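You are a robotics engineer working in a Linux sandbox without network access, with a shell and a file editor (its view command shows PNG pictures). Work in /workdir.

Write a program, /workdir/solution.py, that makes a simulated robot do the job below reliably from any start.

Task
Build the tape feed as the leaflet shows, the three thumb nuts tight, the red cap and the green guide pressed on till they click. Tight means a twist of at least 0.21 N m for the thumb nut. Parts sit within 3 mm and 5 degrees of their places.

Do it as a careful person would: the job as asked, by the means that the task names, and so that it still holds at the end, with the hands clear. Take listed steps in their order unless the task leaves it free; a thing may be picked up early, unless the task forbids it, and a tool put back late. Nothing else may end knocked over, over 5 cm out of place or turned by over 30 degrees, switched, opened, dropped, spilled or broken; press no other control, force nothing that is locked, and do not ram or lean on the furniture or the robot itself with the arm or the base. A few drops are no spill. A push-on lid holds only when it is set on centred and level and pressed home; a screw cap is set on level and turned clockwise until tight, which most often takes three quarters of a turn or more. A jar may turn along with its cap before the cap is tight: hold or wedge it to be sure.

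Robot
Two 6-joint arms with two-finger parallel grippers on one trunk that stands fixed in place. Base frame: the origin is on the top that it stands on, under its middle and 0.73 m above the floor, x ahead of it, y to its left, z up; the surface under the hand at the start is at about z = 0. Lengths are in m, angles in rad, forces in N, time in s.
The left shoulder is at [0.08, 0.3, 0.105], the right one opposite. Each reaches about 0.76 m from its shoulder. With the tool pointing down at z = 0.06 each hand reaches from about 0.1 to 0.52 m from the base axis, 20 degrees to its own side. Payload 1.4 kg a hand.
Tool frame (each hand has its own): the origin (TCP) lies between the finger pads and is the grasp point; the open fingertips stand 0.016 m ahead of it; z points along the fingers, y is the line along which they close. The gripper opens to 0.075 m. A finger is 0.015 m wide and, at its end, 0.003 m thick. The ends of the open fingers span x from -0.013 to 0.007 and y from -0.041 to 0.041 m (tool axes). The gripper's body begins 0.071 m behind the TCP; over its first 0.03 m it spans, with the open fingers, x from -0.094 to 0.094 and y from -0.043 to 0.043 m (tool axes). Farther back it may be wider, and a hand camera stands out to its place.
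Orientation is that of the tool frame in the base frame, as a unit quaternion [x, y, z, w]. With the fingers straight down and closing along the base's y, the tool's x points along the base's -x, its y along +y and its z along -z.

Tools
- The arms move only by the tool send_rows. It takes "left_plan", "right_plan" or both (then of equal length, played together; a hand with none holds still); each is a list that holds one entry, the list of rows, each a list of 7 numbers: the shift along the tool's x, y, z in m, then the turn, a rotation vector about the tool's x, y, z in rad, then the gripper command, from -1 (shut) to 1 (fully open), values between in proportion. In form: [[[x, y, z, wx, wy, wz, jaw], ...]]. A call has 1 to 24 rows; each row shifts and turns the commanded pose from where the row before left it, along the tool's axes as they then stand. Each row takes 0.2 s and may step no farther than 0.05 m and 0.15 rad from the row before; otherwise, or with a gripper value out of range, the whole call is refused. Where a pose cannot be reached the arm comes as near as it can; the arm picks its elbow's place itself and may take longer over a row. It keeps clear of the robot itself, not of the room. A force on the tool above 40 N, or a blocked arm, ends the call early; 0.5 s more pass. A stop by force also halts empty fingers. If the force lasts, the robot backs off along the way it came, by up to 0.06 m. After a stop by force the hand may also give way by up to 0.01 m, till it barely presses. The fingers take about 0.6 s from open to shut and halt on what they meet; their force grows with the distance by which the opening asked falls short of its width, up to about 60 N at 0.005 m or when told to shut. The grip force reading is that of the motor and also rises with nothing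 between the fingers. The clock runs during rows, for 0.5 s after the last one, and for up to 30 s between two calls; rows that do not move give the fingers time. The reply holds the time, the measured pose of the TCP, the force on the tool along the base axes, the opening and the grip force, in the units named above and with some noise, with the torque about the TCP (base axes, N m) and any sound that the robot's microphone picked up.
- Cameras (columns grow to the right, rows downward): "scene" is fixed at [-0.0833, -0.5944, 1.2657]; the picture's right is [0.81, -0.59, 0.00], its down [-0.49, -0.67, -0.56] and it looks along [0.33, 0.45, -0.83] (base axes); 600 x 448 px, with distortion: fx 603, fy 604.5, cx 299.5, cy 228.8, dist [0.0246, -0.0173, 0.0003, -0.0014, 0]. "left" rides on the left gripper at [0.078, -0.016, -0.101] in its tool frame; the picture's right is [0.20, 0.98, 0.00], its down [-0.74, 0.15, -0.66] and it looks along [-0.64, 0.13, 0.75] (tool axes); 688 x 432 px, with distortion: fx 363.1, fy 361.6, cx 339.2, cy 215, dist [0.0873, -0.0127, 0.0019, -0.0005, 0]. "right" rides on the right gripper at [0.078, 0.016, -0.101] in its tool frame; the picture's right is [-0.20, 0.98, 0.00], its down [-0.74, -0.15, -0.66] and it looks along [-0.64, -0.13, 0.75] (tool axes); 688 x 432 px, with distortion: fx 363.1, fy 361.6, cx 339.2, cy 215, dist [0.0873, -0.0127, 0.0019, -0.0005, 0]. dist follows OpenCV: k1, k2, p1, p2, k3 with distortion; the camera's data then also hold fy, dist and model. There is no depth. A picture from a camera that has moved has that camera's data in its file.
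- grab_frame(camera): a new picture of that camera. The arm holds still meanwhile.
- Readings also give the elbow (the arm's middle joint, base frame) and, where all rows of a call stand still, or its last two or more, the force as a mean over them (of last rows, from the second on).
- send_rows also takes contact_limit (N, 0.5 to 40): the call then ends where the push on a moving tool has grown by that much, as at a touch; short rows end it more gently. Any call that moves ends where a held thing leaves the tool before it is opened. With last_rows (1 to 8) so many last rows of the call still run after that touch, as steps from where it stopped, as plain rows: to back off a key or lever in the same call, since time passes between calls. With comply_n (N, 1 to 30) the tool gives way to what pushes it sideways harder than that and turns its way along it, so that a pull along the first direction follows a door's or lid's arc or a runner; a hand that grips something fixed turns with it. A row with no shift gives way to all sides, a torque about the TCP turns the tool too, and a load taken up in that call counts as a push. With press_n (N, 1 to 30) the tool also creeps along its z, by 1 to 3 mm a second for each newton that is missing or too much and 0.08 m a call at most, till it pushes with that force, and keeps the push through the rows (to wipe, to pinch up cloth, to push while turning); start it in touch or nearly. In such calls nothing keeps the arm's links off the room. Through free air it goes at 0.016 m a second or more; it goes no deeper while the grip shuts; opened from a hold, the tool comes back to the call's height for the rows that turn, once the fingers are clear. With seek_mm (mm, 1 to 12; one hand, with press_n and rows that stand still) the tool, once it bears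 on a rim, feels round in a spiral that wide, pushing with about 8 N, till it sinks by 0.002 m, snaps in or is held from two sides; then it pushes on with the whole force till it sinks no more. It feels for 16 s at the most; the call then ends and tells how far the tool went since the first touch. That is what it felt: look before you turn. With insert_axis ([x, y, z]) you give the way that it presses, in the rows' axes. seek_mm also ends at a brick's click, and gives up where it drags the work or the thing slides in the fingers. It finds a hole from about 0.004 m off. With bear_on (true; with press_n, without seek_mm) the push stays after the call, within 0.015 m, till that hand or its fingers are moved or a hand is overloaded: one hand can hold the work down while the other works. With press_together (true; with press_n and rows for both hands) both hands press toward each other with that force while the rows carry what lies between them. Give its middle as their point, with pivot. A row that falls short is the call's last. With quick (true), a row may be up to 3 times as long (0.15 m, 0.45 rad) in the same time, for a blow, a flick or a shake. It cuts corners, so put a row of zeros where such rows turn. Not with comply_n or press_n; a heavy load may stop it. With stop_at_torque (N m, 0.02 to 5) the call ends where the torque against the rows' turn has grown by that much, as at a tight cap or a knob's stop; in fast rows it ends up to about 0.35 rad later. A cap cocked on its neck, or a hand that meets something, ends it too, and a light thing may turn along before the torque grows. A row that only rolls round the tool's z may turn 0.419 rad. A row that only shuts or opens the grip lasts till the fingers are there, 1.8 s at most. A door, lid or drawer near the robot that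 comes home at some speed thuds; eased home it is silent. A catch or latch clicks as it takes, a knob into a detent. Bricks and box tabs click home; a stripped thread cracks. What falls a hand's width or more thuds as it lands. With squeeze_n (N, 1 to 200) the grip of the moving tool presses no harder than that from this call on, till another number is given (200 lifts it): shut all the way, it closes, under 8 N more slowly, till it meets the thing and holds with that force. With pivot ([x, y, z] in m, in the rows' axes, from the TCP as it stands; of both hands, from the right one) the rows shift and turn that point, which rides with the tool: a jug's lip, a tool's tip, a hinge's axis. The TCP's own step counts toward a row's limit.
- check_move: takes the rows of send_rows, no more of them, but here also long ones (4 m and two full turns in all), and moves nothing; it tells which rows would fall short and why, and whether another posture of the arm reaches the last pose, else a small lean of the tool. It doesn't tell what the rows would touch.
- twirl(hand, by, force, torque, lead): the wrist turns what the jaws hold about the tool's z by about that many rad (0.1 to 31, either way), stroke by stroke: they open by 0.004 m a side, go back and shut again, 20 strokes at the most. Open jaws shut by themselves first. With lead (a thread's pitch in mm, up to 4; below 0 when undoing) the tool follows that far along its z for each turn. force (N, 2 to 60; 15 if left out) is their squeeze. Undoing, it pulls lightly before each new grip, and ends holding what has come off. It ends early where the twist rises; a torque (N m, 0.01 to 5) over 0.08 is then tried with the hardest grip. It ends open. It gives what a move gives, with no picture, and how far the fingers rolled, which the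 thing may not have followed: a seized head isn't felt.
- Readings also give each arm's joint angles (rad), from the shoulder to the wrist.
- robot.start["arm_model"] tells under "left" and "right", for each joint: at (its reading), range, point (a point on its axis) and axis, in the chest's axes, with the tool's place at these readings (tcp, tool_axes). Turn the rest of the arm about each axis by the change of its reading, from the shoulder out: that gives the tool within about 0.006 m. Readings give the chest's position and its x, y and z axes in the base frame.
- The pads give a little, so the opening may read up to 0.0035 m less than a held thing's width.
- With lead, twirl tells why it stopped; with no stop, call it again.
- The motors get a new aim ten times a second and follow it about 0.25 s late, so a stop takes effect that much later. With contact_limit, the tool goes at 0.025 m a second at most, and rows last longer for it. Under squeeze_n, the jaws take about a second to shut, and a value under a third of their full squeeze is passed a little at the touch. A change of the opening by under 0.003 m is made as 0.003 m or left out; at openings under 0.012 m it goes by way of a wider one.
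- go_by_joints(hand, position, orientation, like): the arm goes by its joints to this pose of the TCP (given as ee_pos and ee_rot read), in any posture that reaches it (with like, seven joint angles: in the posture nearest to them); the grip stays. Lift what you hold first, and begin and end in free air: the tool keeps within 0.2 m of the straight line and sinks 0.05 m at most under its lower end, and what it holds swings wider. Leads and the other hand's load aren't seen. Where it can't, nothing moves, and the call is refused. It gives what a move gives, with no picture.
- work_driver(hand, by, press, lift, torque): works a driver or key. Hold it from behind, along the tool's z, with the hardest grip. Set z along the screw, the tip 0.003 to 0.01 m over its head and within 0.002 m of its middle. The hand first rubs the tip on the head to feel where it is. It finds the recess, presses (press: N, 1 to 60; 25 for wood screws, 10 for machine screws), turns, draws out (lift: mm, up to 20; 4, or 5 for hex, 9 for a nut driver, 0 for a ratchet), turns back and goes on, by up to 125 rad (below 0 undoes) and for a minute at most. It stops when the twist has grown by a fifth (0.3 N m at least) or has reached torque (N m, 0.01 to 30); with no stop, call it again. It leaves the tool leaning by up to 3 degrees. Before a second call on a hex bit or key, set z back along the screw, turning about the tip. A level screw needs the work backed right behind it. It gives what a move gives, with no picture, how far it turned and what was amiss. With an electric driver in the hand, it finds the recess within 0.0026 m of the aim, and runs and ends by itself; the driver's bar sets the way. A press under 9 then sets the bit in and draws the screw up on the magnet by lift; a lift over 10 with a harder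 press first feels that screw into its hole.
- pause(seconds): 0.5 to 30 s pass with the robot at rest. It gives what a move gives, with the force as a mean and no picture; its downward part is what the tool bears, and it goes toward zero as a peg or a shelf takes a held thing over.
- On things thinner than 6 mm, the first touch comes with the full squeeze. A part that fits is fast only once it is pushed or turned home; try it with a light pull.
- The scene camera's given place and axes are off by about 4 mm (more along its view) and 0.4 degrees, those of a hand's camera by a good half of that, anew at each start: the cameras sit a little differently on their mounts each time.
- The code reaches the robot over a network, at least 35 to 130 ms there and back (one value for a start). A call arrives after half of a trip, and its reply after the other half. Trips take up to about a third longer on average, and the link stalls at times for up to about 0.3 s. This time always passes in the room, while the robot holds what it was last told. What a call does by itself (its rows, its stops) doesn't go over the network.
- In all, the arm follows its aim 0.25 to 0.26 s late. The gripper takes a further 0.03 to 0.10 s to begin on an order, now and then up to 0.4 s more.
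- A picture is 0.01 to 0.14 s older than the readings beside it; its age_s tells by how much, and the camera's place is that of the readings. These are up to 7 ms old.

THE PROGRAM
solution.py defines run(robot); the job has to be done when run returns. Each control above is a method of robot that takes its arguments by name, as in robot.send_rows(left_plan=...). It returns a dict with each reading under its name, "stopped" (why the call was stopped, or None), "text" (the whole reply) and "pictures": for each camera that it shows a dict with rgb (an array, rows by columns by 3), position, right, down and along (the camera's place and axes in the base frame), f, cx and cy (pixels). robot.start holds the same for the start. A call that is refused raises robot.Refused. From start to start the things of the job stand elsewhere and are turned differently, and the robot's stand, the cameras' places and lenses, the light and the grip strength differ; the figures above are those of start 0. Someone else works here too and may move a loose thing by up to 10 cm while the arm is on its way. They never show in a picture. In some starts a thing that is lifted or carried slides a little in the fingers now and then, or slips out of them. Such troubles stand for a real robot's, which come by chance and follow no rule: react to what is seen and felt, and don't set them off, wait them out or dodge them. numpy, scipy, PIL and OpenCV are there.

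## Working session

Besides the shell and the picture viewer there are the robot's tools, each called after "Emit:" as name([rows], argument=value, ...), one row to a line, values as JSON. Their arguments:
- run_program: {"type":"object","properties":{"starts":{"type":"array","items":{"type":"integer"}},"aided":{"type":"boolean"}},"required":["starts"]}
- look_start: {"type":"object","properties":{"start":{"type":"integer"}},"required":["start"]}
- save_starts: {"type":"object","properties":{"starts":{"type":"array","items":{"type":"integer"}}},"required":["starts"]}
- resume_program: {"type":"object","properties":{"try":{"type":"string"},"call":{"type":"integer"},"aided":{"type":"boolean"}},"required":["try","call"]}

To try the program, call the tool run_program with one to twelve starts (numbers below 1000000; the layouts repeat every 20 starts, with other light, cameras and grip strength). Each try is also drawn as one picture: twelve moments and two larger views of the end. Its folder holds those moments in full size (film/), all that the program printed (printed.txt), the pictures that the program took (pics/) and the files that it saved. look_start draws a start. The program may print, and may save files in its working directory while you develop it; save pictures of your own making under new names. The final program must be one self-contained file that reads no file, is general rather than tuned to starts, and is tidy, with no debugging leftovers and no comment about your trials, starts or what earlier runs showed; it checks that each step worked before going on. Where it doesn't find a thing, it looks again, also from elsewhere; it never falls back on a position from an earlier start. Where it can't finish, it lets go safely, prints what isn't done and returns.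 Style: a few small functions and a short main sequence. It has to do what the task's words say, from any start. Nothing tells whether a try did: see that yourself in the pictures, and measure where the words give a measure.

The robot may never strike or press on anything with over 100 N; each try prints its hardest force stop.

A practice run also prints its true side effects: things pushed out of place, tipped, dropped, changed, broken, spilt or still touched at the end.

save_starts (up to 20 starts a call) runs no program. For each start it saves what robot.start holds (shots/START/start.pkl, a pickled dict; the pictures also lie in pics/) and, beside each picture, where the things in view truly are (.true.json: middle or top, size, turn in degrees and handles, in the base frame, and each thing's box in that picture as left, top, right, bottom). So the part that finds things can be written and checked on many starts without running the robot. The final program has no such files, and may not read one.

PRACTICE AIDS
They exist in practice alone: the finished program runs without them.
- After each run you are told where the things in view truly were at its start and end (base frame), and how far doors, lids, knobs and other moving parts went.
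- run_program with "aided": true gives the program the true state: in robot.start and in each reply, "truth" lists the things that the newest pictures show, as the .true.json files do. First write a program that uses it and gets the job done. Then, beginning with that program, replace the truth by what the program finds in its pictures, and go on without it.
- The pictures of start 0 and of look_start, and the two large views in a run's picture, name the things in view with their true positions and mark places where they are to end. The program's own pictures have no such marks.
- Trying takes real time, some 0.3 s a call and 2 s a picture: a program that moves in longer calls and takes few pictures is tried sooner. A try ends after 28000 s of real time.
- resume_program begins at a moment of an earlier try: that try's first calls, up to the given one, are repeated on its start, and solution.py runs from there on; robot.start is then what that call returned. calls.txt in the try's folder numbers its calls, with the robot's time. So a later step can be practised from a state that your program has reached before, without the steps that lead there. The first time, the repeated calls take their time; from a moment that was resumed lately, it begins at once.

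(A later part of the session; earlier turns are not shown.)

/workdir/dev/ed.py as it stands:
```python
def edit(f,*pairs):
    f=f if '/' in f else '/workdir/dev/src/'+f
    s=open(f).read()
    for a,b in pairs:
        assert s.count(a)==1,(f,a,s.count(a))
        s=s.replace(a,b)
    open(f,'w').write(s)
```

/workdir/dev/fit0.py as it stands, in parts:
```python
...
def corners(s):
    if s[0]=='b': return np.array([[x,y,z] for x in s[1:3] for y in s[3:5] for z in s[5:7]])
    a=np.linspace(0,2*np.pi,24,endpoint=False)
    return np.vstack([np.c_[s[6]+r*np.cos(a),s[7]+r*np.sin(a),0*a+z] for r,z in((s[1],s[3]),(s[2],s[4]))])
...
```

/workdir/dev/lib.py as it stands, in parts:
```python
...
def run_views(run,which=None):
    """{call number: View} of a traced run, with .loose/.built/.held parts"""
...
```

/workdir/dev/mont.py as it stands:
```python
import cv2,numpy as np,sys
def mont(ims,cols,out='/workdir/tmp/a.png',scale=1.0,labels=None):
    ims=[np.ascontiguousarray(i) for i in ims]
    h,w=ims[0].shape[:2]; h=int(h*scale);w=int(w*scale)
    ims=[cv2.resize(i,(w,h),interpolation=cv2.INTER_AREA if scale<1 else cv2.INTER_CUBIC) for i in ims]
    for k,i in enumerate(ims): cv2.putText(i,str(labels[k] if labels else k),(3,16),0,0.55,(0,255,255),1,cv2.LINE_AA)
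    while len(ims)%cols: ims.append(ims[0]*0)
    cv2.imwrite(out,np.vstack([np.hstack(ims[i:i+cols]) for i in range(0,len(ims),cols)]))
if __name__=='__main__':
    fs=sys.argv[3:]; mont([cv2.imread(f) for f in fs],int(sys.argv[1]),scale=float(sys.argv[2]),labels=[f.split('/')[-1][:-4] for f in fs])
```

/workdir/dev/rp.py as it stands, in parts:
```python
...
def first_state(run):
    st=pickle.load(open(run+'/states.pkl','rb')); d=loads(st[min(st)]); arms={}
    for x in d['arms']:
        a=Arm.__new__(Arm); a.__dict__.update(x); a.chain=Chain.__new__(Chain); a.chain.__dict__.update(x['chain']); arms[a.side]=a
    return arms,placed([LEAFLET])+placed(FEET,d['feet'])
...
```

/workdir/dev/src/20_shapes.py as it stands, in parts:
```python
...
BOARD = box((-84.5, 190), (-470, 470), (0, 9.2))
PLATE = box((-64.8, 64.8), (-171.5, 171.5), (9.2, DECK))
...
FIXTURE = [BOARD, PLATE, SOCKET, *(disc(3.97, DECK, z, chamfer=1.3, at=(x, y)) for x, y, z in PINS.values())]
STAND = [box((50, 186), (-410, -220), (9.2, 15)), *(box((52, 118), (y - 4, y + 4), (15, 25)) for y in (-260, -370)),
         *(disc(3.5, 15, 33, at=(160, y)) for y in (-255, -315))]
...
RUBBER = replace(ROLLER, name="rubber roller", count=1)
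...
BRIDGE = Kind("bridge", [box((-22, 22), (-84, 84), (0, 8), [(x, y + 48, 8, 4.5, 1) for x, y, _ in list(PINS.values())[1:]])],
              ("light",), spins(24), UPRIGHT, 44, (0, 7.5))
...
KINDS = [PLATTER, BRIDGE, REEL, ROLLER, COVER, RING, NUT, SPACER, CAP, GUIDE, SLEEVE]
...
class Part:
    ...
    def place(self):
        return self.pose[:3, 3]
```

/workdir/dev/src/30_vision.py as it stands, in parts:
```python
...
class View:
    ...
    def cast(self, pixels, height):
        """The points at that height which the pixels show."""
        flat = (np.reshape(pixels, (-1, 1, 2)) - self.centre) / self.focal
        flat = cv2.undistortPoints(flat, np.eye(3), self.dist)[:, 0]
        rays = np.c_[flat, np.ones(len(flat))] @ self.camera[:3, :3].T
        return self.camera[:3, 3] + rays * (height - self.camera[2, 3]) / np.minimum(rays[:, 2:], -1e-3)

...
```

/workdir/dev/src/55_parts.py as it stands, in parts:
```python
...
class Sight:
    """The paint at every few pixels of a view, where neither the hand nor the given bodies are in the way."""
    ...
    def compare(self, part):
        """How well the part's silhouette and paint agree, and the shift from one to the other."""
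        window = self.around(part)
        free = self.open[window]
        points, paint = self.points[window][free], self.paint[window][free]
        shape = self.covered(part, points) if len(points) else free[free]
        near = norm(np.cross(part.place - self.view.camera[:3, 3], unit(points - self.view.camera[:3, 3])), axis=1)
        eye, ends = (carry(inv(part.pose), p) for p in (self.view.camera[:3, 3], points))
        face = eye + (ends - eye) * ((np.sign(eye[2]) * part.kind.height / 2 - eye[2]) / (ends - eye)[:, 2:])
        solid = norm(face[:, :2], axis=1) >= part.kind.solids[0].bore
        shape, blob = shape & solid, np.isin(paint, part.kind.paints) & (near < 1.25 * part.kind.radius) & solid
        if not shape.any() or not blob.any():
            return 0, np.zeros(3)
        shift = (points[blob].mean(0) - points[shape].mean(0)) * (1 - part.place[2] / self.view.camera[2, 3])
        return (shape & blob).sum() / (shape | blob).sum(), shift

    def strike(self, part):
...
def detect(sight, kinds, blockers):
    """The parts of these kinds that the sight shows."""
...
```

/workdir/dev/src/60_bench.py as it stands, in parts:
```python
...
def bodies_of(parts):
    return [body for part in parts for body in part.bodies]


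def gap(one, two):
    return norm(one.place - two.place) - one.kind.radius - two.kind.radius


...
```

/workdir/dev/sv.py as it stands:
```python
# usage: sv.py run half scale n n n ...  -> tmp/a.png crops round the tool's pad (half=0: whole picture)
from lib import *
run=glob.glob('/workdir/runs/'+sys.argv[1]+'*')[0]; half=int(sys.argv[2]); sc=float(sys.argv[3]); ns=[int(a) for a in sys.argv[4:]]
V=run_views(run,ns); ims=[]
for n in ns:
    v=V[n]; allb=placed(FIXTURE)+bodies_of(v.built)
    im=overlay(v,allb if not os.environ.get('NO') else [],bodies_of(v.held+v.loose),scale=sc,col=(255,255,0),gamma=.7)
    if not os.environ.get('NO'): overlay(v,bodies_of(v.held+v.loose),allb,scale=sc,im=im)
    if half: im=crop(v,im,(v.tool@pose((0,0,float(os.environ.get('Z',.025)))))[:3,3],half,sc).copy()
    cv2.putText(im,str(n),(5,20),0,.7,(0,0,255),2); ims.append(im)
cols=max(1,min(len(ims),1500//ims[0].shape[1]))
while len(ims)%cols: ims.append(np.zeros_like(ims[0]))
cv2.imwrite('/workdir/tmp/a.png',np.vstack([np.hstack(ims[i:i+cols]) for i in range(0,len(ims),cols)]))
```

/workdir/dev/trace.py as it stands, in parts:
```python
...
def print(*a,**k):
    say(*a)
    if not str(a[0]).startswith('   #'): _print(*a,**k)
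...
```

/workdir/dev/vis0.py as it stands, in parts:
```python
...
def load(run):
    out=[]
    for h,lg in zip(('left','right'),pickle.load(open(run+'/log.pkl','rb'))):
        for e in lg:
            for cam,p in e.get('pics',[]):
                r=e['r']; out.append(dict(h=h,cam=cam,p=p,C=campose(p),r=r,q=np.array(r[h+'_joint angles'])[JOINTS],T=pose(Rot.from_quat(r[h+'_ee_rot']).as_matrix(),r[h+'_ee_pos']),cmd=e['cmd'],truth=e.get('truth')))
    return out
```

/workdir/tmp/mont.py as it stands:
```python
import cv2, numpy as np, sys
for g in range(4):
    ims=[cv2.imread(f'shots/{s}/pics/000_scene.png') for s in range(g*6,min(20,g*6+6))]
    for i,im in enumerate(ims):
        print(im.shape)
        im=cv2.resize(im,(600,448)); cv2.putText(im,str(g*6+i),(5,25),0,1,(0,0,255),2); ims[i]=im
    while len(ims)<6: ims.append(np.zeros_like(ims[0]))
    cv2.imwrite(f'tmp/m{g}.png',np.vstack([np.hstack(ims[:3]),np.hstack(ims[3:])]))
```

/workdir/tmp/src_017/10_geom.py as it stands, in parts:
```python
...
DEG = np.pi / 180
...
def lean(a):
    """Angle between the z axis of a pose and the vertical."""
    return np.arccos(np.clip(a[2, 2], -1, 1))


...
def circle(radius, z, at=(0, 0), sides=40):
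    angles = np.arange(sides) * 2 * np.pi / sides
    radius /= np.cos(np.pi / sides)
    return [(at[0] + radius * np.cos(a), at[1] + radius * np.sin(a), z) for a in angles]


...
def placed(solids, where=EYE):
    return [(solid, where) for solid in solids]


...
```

```bash
cd /workdir/dev; export OMP_NUM_THREADS=1 OPENBLAS_NUM_THREADS=1; cat rp.py; cat t14.py; grep -n "green guide" ../runs/026_start77/log.txt | head -5; sed -n 268,290p ../runs/026_start77/log.txt | cut -c1-200; python3 sv.py 026_start77 110 2.2 562 565 568
```

```text
# replay of the pose filter on a traced run's views
from lib import *
def first_state(run):
    st=pickle.load(open(run+'/states.pkl','rb')); d=loads(st[min(st)]); arms={}
    for x in d['arms']:
        a=Arm.__new__(Arm); a.__dict__.update(x); a.chain=Chain.__new__(Chain); a.chain.__dict__.update(x['chain']); arms[a.side]=a
    return arms,placed([LEAFLET])+placed(FEET,d['feet'])
def replay(run,V=None,side=None,align=None):
    arms,fixed=first_state(run); V=V or run_views(run); out=[]
    for n,v in V.items():
        if side and v.side!=side: continue
        a=v.arm=arms[v.side]; a.aim(v)
        m=(align or Arm.align)(a,v,placed(FIXTURE)+bodies_of(v.built),fixed+bodies_of(v.loose+v.held)); out.append((n,v.side,m))
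    return arms,out
from lib import *
K={k.name:k for k in KINDS+[RUBBER]}
def mk(n):
    F,F0,V,T=survey_data(n); b=Bench.__new__(Bench); b.arms=list(dict.fromkeys(v.arm for v in V)); b.built=[]
    b.loose=[Part(K[k],P,s) for k,P,s in pickle.load(open(f'../tmp/loose{n}.pkl','rb'))]
    if n==34: [p for p in b.loose if p.kind is ROLLER][1].kind=RUBBER
    b.fixed=placed([LEAFLET])+placed(FEET,inv(F)); b.ground=Terrain(placed(FIXTURE+STAND)+b.fixed)
    for a in b.arms: a.q=a.overview(60); a.mishaps=[]
    return b
def desc(m):
    def st(P,s):
        T=P@s.grasp; h=np.arctan2(-T[1,0],-T[0,0]); return 'yaw%4.0f lean%3.0f lift%4.1f op%3.0f sl%.2f'%(h/DEG,np.arccos(-T[2,2])/DEG,s.lift*1000,s.opening*1000,m.arm.slack(m.arm.rough_joints(T)))
    return '%-13s %5.1f %s %s | %s %s'%(m.part.kind.name,m.cost,m.arm.side[0],st(m.part.pose,m.pick),st(m.seat.pose,m.put),'' if m.seat.depth else 'SPARE %s %.0f'%((m.seat.pose[:2,3]*1000).round(),lean(m.seat.pose)/DEG))
if __name__=='__main__':
  import lib; lib.search=lambda *a:0; lib.peer=lambda *a:0; Bench.review=lambda *a:0
  verbose=len(sys.argv)==2
  for n in map(int,sys.argv[1:]):
    b=mk(n); t0=time.time(); cnt=0
    for st in LEAFLET_STEPS:
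        for seat in st:
            for k in range(4):
                ps=[p for p in b.loose if p.kind is seat.kind]
                if not ps: print(n,'no',seat.kind.name); break
                t1=time.time()
                try: m=next_move(b,seat,0)
                except Setback: print(n,'NO PLAN',seat.kind.name,[((p.place*1000).round(),round(lean(p.pose)/DEG)) for p in ps]); b.loose.remove(ps[0]); b.built.append(Part(seat.kind,seat.pose)); break
                cnt+=1
                if verbose or m.cost>3.5: print(n,desc(m),'%.1fs'%(time.time()-t1),flush=True)
                m.part.pose=m.seat.pose; m.arm.q=m.arm.rough_joints(m.seat.pose@m.put.grasp)
                if m.seat is seat: b.loose.remove(m.part); b.built.append(m.part); break
    print(n,'moves',cnt,'%.0fs'%(time.time()-t0))
281:Trying anew: there is no way to the green guide.
301:Trying anew: there is no way to the green guide.
304:Trying anew: there is no way to the green guide.
307:Trying anew: there is no way to the green guide.
310:Trying anew: there is no way to the green guide.
  #504 PEER [  49.9 -425.5   18.1] 35
  #507 align [-0.4  0.  -0.1  0.  -1.1  0. ] sup 0.80 len 180
#507 t1216 wall1893 red cap cost 2.9 right at [ -50. -200.] yaw -30 lean 0 lift 0.0 op 32 sl 0.55 | at [ -70. -260.] yaw -45 lean 0 lift 0.0 op 23 sl 0.59 SPARE 
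  #510 align [ 0.4  0.3 -0.2 -0.2  0.8  0.1] sup 0.62 len 1706
  close: moved [1.4 0.5 0.2] score 0.96 lift 0.0 op 32 true?
     settle x1 [ 0.5 -0.7  0.2] bias [-1.1 -0.3  0.7 -1.   0.2 -0.8]
  #513 gripped: w 14.8 hold-nominal [-0.8  0.4  0.6]
  #517 align [ 0.7  0.3 -0.  -0.7  0.5  0.4] sup 0.66 len 316
     in hand [-0.   0.  -0.3] [0.1 0.5 0. ] sup 1.00 true?
     settle x1 [-0.5 -0.3 -0.2] bias [ 0.2 -0.4  0.  -1.1  0.5 -0.1]
  #519 lower to 0.0 [-0.6 -0.4  0.5] F [-0.1, -0.3, 0.7] w 14.8
  #521 PEER [  49.9 -425.5   18.1] 20
  #524 align [-0.2  0.  -0.5 -0.4 -0.3  0.3] sup 0.87 len 188
Trying anew: there is no way to the green guide.
#524 t1270 wall1938 red cap cost 0.5 right at [ -70. -260.] yaw 60 lean 7 lift 0.0 op 32 sl 0.46 | at [-11. -48.] yaw -60 lean 7 lift 0.0 op 23 sl 0.22  
  #527 align [ 0.5  0.5  0.4 -0.7  1.2 -0.8] sup 0.59 len 632
  #530 align [-0.2  0.6 -0.1 -1.  -0.5 -0.5] sup 0.60 len 361
  #533 align [-0.2  0.3  0.1 -1.4  0.1 -1.3] sup 0.80 len 575
  close: moved [-0.3  0.1  0.5] score 0.95 lift 0.0 op 32 true?
     settle x1 [-0.7 -0.2 -0.6] bias [-0.5 -0.7 -0.3 -0.5 -1.3  0.9]
  #536 gripped: w 14.6 hold-nominal [ 0.3  0.6 -0.6]
  #541 align [-1.1  0.6 -0.4  0.5  0.3  1.7] sup 0.76 len 1641
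     in hand [-0.1  0.  -1.2] [0.  1.1 0. ] sup 0.95 true?
```

View /workdir/tmp/a.png

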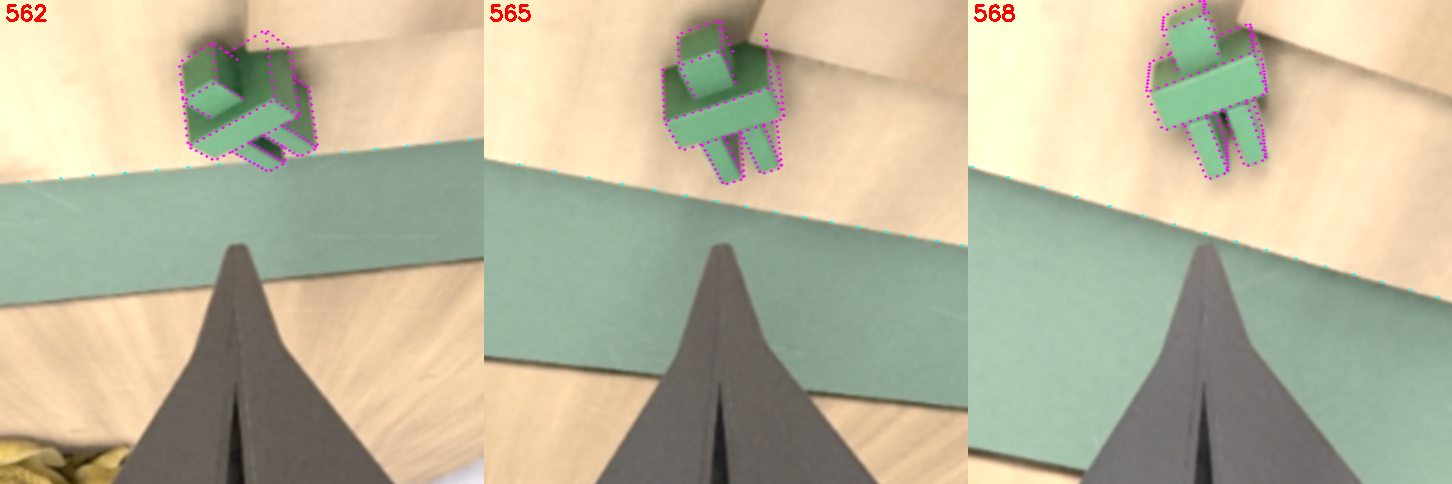

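```bash
cd /workdir/dev; export OMP_NUM_THREADS=1 OPENBLAS_NUM_THREADS=1; cat > t41.py <<'E'
from lib import *
K={k.name:k for k in KINDS+[RUBBER]}
col={'spacer':(0,160,200),'brake ring':(30,60,120),'platter':(150,150,150),'reel':(90,90,90),'reel cover':(200,0,0),'cover':(200,0,0),'guide roller':(200,120,200),'rubber roller':(0,80,200),'sleeve':(0,0,0),'bridge':(120,120,0),'thumb nut':(0,200,255),'red cap':(0,0,255),'green guide':(0,160,0)}
im=np.full((620,1400,3),255,np.uint8)
def px(p): return int(700-p[1]*1200),int(330-p[0]*1200)
for s in [BOARD,PLATE,*STAND[:3]]: cv2.rectangle(im,px(s.corners.min(0)),px(s.corners.max(0)),(180,180,180),1)
for n in range(20,40):
    L=[Part(K[k],P,s) for k,P,s in pickle.load(open(f'../tmp/loose{n}.pkl','rb'))]
    g=sorted((round(gap(a,b)*1000),a.kind.name,b.kind.name) for a,b in itertools.combinations(L,2) if BRIDGE not in(a.kind,b.kind))
    print(n,g[:2])
    for p in L: cv2.circle(im,px(p.place),7 if p.kind.radius>.04 else 4,col[p.kind.name],-1 if lean(p.pose)<.05 or lean(p.pose)>3 else 2)
cv2.imwrite('../tmp/a.png',im)
E
python3 t41.py
```

```text
20 [(20, 'brake ring', 'spacer'), (27, 'red cap', 'green guide')]
21 [(19, 'sleeve', 'sleeve'), (28, 'spacer', 'spacer')]
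22 [(-1, 'sleeve', 'sleeve'), (19, 'sleeve', 'rubber roller')]
23 [(3, 'guide roller', 'sleeve'), (25, 'thumb nut', 'spacer')]
24 [(30, 'guide roller', 'green guide'), (36, 'thumb nut', 'spacer')]
25 [(18, 'cover', 'spacer'), (18, 'guide roller', 'rubber roller')]
26 [(18, 'spacer', 'thumb nut'), (19, 'rubber roller', 'guide roller')]
27 [(12, 'guide roller', 'sleeve'), (16, 'spacer', 'spacer')]
28 [(8, 'thumb nut', 'guide roller'), (25, 'spacer', 'spacer')]
29 [(10, 'rubber roller', 'sleeve'), (20, 'spacer', 'thumb nut')]
30 [(-2, 'guide roller', 'sleeve'), (-2, 'sleeve', 'sleeve')]
31 [(26, 'thumb nut', 'thumb nut'), (27, 'rubber roller', 'spacer')]
32 [(12, 'sleeve', 'rubber roller'), (15, 'guide roller', 'sleeve')]
33 [(20, 'cover', 'brake ring'), (20, 'guide roller', 'green guide')]
34 [(15, 'guide roller', 'sleeve'), (21, 'guide roller', 'sleeve')]
35 [(16, 'thumb nut', 'spacer'), (17, 'brake ring', 'spacer')]
36 [(15, 'cover', 'spacer'), (30, 'guide roller', 'sleeve')]
37 [(14, 'rubber roller', 'sleeve'), (22, 'guide roller', 'green guide')]
38 [(20, 'guide roller', 'sleeve'), (30, 'spacer', 'brake ring')]
39 [(17, 'spacer', 'thumb nut'), (18, 'rubber roller', 'sleeve')]
```

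View /workdir/tmp/a.png

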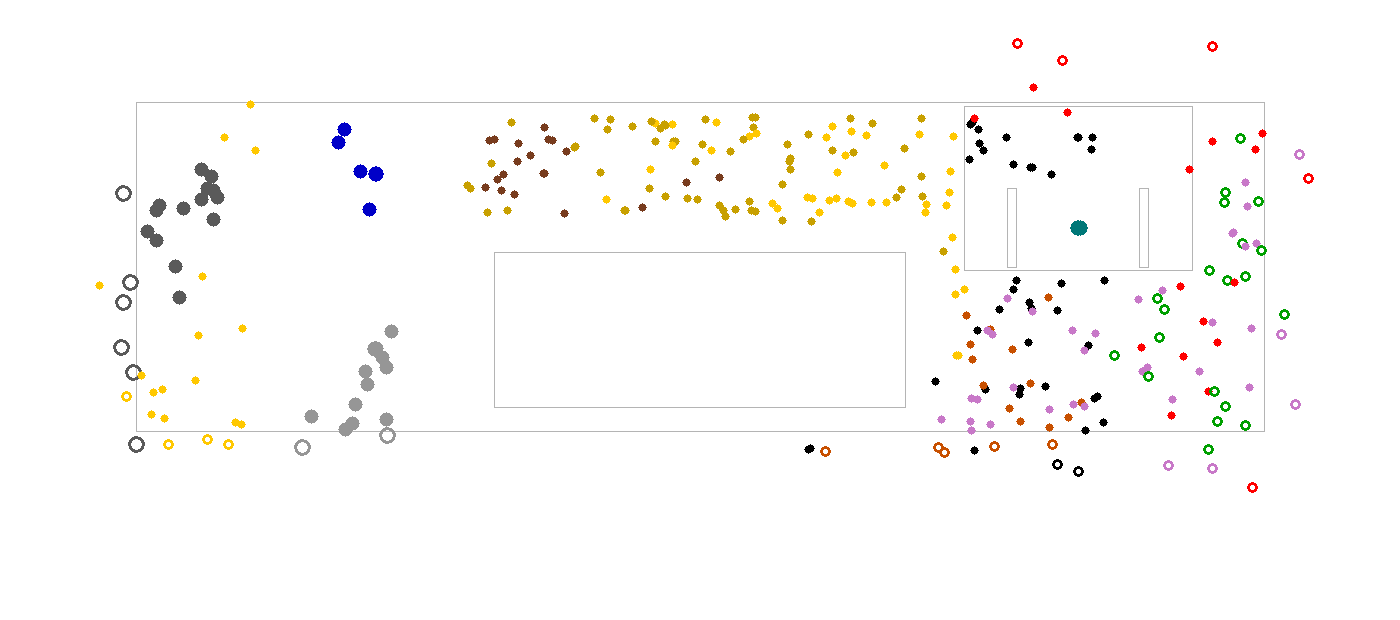

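```bash
cd /workdir/dev; export OMP_NUM_THREADS=1 OPENBLAS_NUM_THREADS=1; grep -n "" ../runs/026_start60/log.txt | sed -n '52,70p' | cut -c1-200; echo ...; awk '/^#366/{f=1} f{print; n++} n>42{exit}' ../runs/026_start60/log.txt | cut -c1-200; python3 sv.py 026_start60 0 1 136 186
```

```text
52:  #115 align [-0.3 -0.   0.1  0.8 -2.1  0.3] sup 0.97 len 478
53:     in hand [0.2 0.1 4.2] [ 0.1 -0.3  0. ] sup 0.78 est-true [-0.5  0.6 -0.6] tilt 0/1
54:     settle x1 [-0.2  0.5 -0.3] bias [ 0.7  0.4 -1.3  0.4  0.  -2.6]
55:  #117 lower to 52.3 [-0.1 -0.1  0.6] F [0.2, -0.3, 0.0] w 36.0
56:  #118 align [-0.1 -0.1  0.2  1.2 -1.7  0.5] sup 0.97 len 417
57:     in hand [0.2 0.1 4.1] [ 0.2 -0.2  0. ] sup 0.74 est-true [-0.2 -0.1  0.2] tilt 0/0
58:  #119 lower to 0.0 [ 0.2 -0.1  0.4] F [-0.6, 0.5, 0.5] w 36.0
59:  #122 align [-0.5  0.1 -0.1 -1.1 -1.2 -0.3] sup 0.89 len 539
60:  #122 seat [-0.2  0.1  0.1] lean 0.5 sup 0.96 est-true [-0.2  0.1  0.1] tilt 0/0
61:#123 t253 wall344 platter cost 0.1 left at [-15. 270.] yaw 90 lean 0 lift 0.0 op 32 sl 0.55 | at [  0. 108.] yaw 90 lean 0 lift 0.0 op 23 sl 0.44  
62:  #126 align [-0.2 -0.3 -0.2  0.5 -1.6 -0.2] sup 0.93 len 108
63:  close: moved [-0.1  1.1  0.1] score 0.89 lift 0.0 op 32 est-true [-0.3  0.9 -1.1] tilt 0/0
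64:     settle x1 [-0.7 -0.3  0.1] bias [-0.5  0.6 -0.5 -1.3 -1.4 -0.4]
65:  #129 gripped: w 15.0 hold-nominal [ 0.   0.4 -0.2]
66:   #130 send_rows {'stopped': 'stopped in row 6 (left hand): the held thing left the tool; the commanded pose is now the measured one'}
67:Trying anew: stopped in row 6 (left hand): the held thing left the tool; the commanded pose is now the measured one.
68:Trying anew: the platter is not in the fingers.
69:  #133 PEER [-15.3 270.6   0. ] 35
70:  #136 align [-0.5 -0.6 -0.1  1.5 -3.3 -1.2] sup 0.94 len 212
...
#366 t744 wall921 bridge cost 1.2 right at [  86. -317.] yaw 92 lean 15 lift 0.0 op 60 sl 0.71 | at [  0. -48.] yaw 90 lean 15 lift 0.0 op 51 sl 0.26  
  #369 align [ 0.2 -0.3  0.3  1.7  0.8  1. ] sup 0.76 len 471
  close: moved [-0.8  1.8  0.6] score 0.74 lift 0.0 op 60 est-true [ 0.3 -0.3 -0.9] tilt 4/0
     settle x1 [-0.8 -0.1  0.7] bias [ 0.3  1.3 -0.5 -1.4  0.3 -0.4]
  #372 gripped: w 43.9 hold-nominal [-0.   0.1 -0.1]
  #376 align [-0.1  0.1  0.1  0.5 -1.3  0.9] sup 0.93 len 817
     in hand [ 0.2 -0.1 -1.2] [-2.1  0.2  0.5] sup 0.83 est-true [-0.1  0.4 -0.3] tilt 3/5
   #377 send_rows {'stopped': 'stopped in row 3 (right hand): the force on the tool passed its limit at 40 N (the readings are from after the stop); the commanded pose is now the measured one'}
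Trying anew: stopped in row 3 (right hand): the force on the tool passed its limit at 40 N (the readings are from after the stop); the commanded pose is now the measured one.
  #382 PEER [ -2.  -52.6   0. ] 0
  #385 align [ 0.  -0.9  0.2  3.4 -0.3  1.9] sup 0.20 len 2939
  #385 PEER [100.  -0.   0.] 0
  #391 align [ 0.2  0.4 -0.3 -0.5  0.2 -0.1] sup 0.65 len 3300
  #391 PEER [-130.   -0.    0.] 0
  #394 align [ 0.1 -0.2 -0.4  0.7 -0.7  0.6] sup 0.65 len 2927
  #394 PEER [ 100. -150.    0.] 0
  #397 align [ 0.4 -0.6 -0.1 -1.1  0.7  0.6] sup 0.73 len 296
  #397 PEER [-130. -150.    0.] 0
  #400 align [ 0.   0.3 -0.5 -1.2  0.2  0.1] sup 0.68 len 2091
  #400 PEER [100. 150.   0.] 0
  #403 align [ 0.3  0.   0.2 -0.3 -0.3 -0.8] sup 0.77 len 1773
  #403 PEER [-130.  150.    0.] 0
  #406 align [-0.4  0.1 -0.3 -0.5 -0.4  0.9] sup 0.63 len 1632
  #406 PEER [ 100. -300.    0.] 0
  #412 align [-0.1  0.3  0.1 -0.8 -0.6  0.1] sup 0.76 len 180
  #412 PEER [-130. -300.    0.] 0
  #415 align [-0.1 -0.  -0.1  1.1 -0.6 -1.9] sup 0.44 len 580
  #415 PEER [100. 300.   0.] 0
  #420 align [ 0.5 -0.2  0.1 -0.8  0.8  0.8] sup 1.00 len 188
  #420 PEER [-130.  300.    0.] 0
  #423 align [-0.2  0.1 -0.2  0.4 -0.7  0. ] sup 0.87 len 216
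  #423 PEER [ 100. -450.    0.] 0
  #428 align [-0.8 -0.1 -0.1 -0.7 -1.3  0.3] sup 0.75 len 144
  #428 PEER [-130. -450.    0.] 0
  #431 align [-1.  -0.5 -0.5  0.1 -1.7  1.4] sup 0.70 len 108
  #431 PEER [100. 450.   0.] 0
  #436 align [ 0.2 -0.2  0.1 -0.4  0.4  0.9] sup 1.00 len 140
  #436 PEER [-130.  450.    0.] 0
  #439 align [-0.5 -0.2 -0.3  0.7 -0.8 -0.8] sup 0.96 len 104
#439 t899 wall1156 thumb nut cost 3.5 left at [111. -90.] yaw -136 lean 0 lift 0.0 op 45 sl 0.27 | at [-130.  -20.] yaw -150 lean 0 lift 0.0 op 36 sl 0.47 SPARE 
  #443 align [-0.1 -0.5 -0.4  0.7  0.  -1.1] sup 0.65 len 2377
  close: moved [-0.2 -0.1 -0.1] score 0.87 lift 0.0 op 45 est-true [ 0.5 -0.2 -0.3] tilt 0/0
     settle x1 [-0.6  0.  -3. ] bias [ 0.2 -1.3 -3.3  2.8  1.6 -1.7]
```

View /workdir/tmp/a.png

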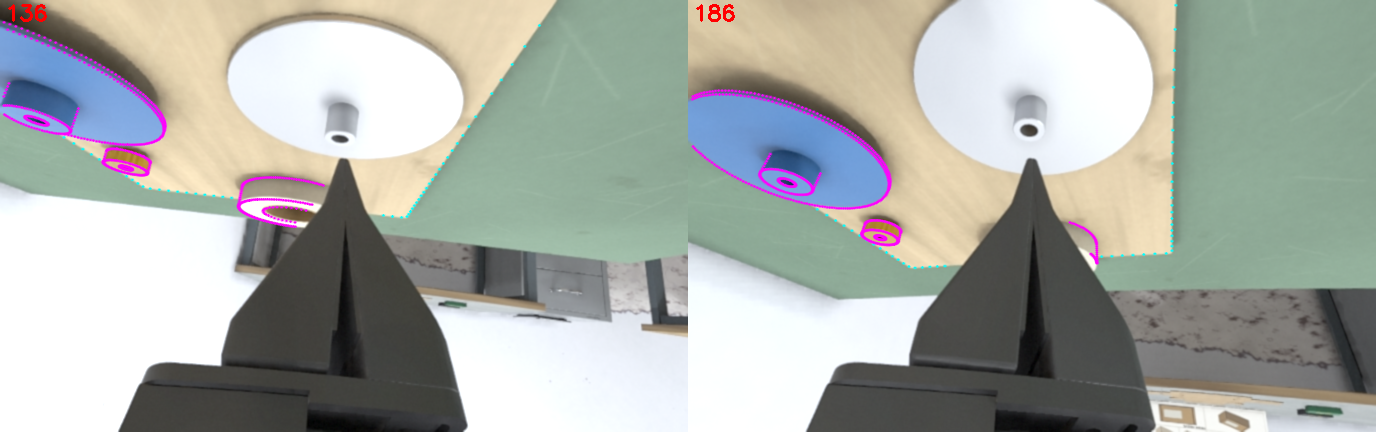

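```bash
cd /workdir/dev; export OMP_NUM_THREADS=1 OPENBLAS_NUM_THREADS=1; cat > t42.py <<'E'
from rp import *
import lib
run=glob.glob('/workdir/runs/'+sys.argv[1]+'*')[0]; n=int(sys.argv[2]); K={k.name:k for k in KINDS+[RUBBER]}; kind=K[sys.argv[3]]
arms,fixed=first_state(run); v=run_views(run,[n])[n]
known=fixed+placed(FIXTURE[2:])+bodies_of(v.built); s=Sight(v,known)
g0,r0=lib.guesses,lib.refine
def g(s,k,p):
    r=g0(s,k,p); print('guess',k.name,p,[(round(x.score,2),(x.place*1000).round(),round(lean(x.pose)/DEG)) for x in sorted(r,key=lambda x:-x.score)[:4]]); return r
def rf(s,p,b):
    r=r0(s,p,b); print(' refine',p.kind.name,(r[0].place*1000).round(),'score %.2f overlap %.2f sup %.2f'%(r[0].score,*r[1:])); return r
lib.guesses,lib.refine=g,rf
C={'wood':(90,160,210),'table':(110,150,110),'plate':(120,110,100),'light':(255,255,255),'black':(0,0,0),'blue':(255,80,0),'brass':(0,200,255),'brown':(30,60,120),'rust':(0,80,200),'red':(0,0,255),'green':(0,200,0)}
im=np.array([[C[p] for p in row] for row in s.paint],np.uint8); im[~s.open]//=3
print([(p.kind.name,p.place,p.score) for p in detect(s,[kind],known)])
cv2.imwrite('../tmp/a.png',cv2.resize(im,None,fx=3,fy=3,interpolation=0))
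E
python3 t42.py 026_start60 136 platter
```

```text
guess platter [316.  85.] [(np.float64(0.66), array([-14., 284.,  19.]), 0)]
 refine platter [-14. 282.  19.] score 0.27 overlap 0.69 sup 0.05
guess platter [451.  97.] [(np.float64(0.67), array([-14., 284.,  19.]), 0)]
 refine platter [-14. 282.  19.] score 0.27 overlap 0.69 sup 0.04
guess platter [250. 205.] []
guess platter [445. 130.] [(np.float64(0.69), array([-15., 284.,  19.]), 0)]
 refine platter [-14. 283.  19.] score 0.26 overlap 0.69 sup 0.04
[]
```

View /workdir/tmp/a.png

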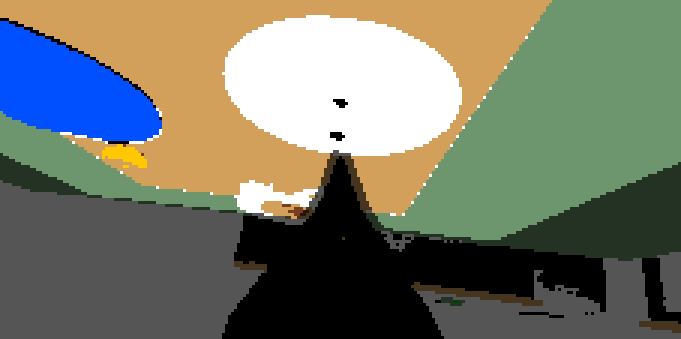

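```bash
cd /workdir/dev; export OMP_NUM_THREADS=1 OPENBLAS_NUM_THREADS=1; cat t12.py; cp -r src ../tmp/src026; cat > /tmp/e.py <<'E'
from ed import edit
edit('55_parts.py',
("""        shift = (points[blob].mean(0) - points[shape].mean(0)) * (1 - part.place[2] / self.view.camera[2, 3])
        return (shape & blob).sum() / (shape | blob).sum(), shift
""","""        pixels = self.pixels[window][free]
        seen, expected = self.view.cast([pixels[blob].mean(0), pixels[shape].mean(0)], part.place[2])
        return (shape & blob).sum() / (shape | blob).sum(), seen - expected
"""))
E
PYTHONPATH=. python3 /tmp/e.py; python3 t42.py 026_start60 136 platter
```

```text
from lib import *
L=pickle.load(open('../tmp/layouts.pkl','rb')); K={k.name:k for k in KINDS+[RUBBER]}
def mk(n):
    F,F0,V,T=survey_data(n); b=Bench.__new__(Bench); b.arms=list(dict.fromkeys(v.arm for v in V)); b.built=[]; b.loose=[]
    b.fixed=placed([LEAFLET])+placed(FEET,inv(F)); b.ground=Terrain(placed(FIXTURE+STAND)+b.fixed)
    for v in V: b.review(v.arm.aim(v))
    for a in b.arms: a.q=a.overview(60)
    return b,T
if __name__=='__main__':
  for n in map(int,sys.argv[1:]):
    t0=time.time(); b,T=mk(n); pickle.dump([(p.kind.name,p.pose,p.score) for p in b.loose],open(f'../tmp/loose{n}.pkl','wb'))
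    from collections import Counter
    want=Counter(s.kind.name for st in LEAFLET_STEPS for s in st); got=Counter(p.kind.name for p in b.loose)
    print(n,'%.0fs'%(time.time()-t0),'missing',dict(want-got),'extra',[(p.kind.name,round(p.score,2),(p.place*1000).round()) for p in b.loose if p.kind.name in got-want],'low',[(p.kind.name,round(float(p.score),2)) for p in b.loose if p.score<.6],flush=True)
guess platter [316.  85.] [(np.float64(0.81), array([-17., 278.,  19.]), 0)]
 refine platter [-18. 273.  18.] score 0.66 overlap 0.88 sup 0.58
guess platter [250. 205.] [(np.float64(0.57), array([ 44., 457.,  20.]), 4), (np.float64(0.55), array([ 51., 462.,  19.]), 0), (np.float64(0.43), array([ 44., 445.,  22.]), 8), (np.float64(0.39), array([ 35., 428.,  27.]), 12)]
 refine platter [ 45. 456.  20.] score 0.17 overlap 0.52 sup 0.11
 refine platter [ 51. 463.  19.] score 0.19 overlap 0.47 sup 0.06
 refine platter [ 44. 445.  22.] score 0.18 overlap 0.39 sup 0.31
[('platter', array([-0.02,  0.27,  0.02]), np.float64(0.6624372390485533))]
```

```bash
cd /workdir/dev; export OMP_NUM_THREADS=1 OPENBLAS_NUM_THREADS=1; mkdir -p ../tmp/loose_old; cp ../tmp/loose*.pkl ../tmp/loose_old/; (python3 t12.py $(seq 20 29) > ../tmp/o1.txt & python3 t12.py $(seq 30 39) > ../tmp/o2.txt; wait); cat ../tmp/o1.txt ../tmp/o2.txt | cut -c1-220; cat > /tmp/e.py <<'E'
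from ed import edit
edit('55_parts.py',
("""        points, paint = self.points[window][free], self.paint[window][free]
""","""        patches = cv2.connectedComponents(np.uint8(np.pad(np.isin(self.paint[window], part.kind.paints) & free, 1)))[1]
        points, patches = self.points[window][free], patches[1:-1, 1:-1][free]
"""),
("""        shape, blob = shape & solid, np.isin(paint, part.kind.paints) & (near < 1.25 * part.kind.radius) & solid
""","""        shape &= solid
        blob = np.isin(patches, patches[shape & (patches > 0)]) & (near < 1.25 * part.kind.radius) & solid
"""))
E
PYTHONPATH=. python3 /tmp/e.py; python3 t42.py 026_start60 136 platter; (python3 t12.py $(seq 20 29) > ../tmp/o1.txt & python3 t12.py $(seq 30 39) > ../tmp/o2.txt; wait); cat ../tmp/o1.txt ../tmp/o2.txt | cut -c1-220
```

```text
20 10s missing {} extra [] low []
21 9s missing {} extra [] low []
22 10s missing {} extra [] low []
23 13s missing {'thumb nut': 1} extra [] low [('reel', 0.52)]
24 9s missing {} extra [] low []
25 11s missing {} extra [] low []
26 6s missing {} extra [] low [('green guide', 0.6)]
27 6s missing {} extra [] low []
28 8s missing {} extra [] low []
29 8s missing {} extra [] low []
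30 11s missing {} extra [] low []
31 12s missing {} extra [] low []
32 11s missing {} extra [] low []
33 11s missing {} extra [] low [('green guide', 0.6)]
34 14s missing {'rubber roller': 1} extra [('guide roller', np.float64(0.95), array([ -17., -320.,   22.])), ('guide roller', np.float64(0.92), array([  -0., -240.,   22.])), ('guide roller', np.float64(0.88), array([  7
35 9s missing {} extra [] low []
36 9s missing {} extra [] low [('reel', 0.59), ('green guide', 0.54)]
37 9s missing {} extra [] low []
38 7s missing {} extra [] low []
39 8s missing {} extra [] low []
guess platter [316.  85.] [(np.float64(0.97), array([-18., 273.,  19.]), 0)]
 refine platter [-18. 273.  18.] score 0.71 overlap 0.94 sup 0.60
guess platter [250. 205.] [(np.float64(0.57), array([ 44., 457.,  20.]), 4), (np.float64(0.55), array([ 51., 462.,  19.]), 0), (np.float64(0.43), array([ 44., 445.,  22.]), 8), (np.float64(0.39), array([ 35., 428.,  27.]), 12)]
 refine platter [ 45. 456.  20.] score 0.17 overlap 0.52 sup 0.11
 refine platter [ 51. 463.  19.] score 0.19 overlap 0.47 sup 0.06
 refine platter [ 44. 445.  22.] score 0.18 overlap 0.39 sup 0.31
[('platter', array([-0.02,  0.27,  0.02]), np.float64(0.7142705921855049))]
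20 9s missing {} extra [] low []
21 11s missing {} extra [] low []
22 10s missing {} extra [] low []
23 10s missing {'thumb nut': 1} extra [] low [('reel', 0.52)]
24 11s missing {} extra [] low []
25 13s missing {} extra [] low []
26 10s missing {} extra [] low [('green guide', 0.6)]
27 9s missing {} extra [] low []
28 6s missing {} extra [] low []
29 6s missing {} extra [] low []
30 12s missing {} extra [] low []
31 13s missing {} extra [] low []
32 11s missing {} extra [] low []
33 11s missing {} extra [] low [('green guide', 0.6)]
34 13s missing {'rubber roller': 1} extra [('guide roller', np.float64(0.95), array([ -17., -320.,   22.])), ('guide roller', np.float64(0.92), array([  -0., -240.,   22.])), ('guide roller', np.float64(0.88), array([  7
35 10s missing {} extra [] low []
36 8s missing {} extra [] low [('reel', 0.59), ('green guide', 0.54)]
37 9s missing {} extra [] low []
38 10s missing {} extra [] low []
39 9s missing {} extra [] low []
```

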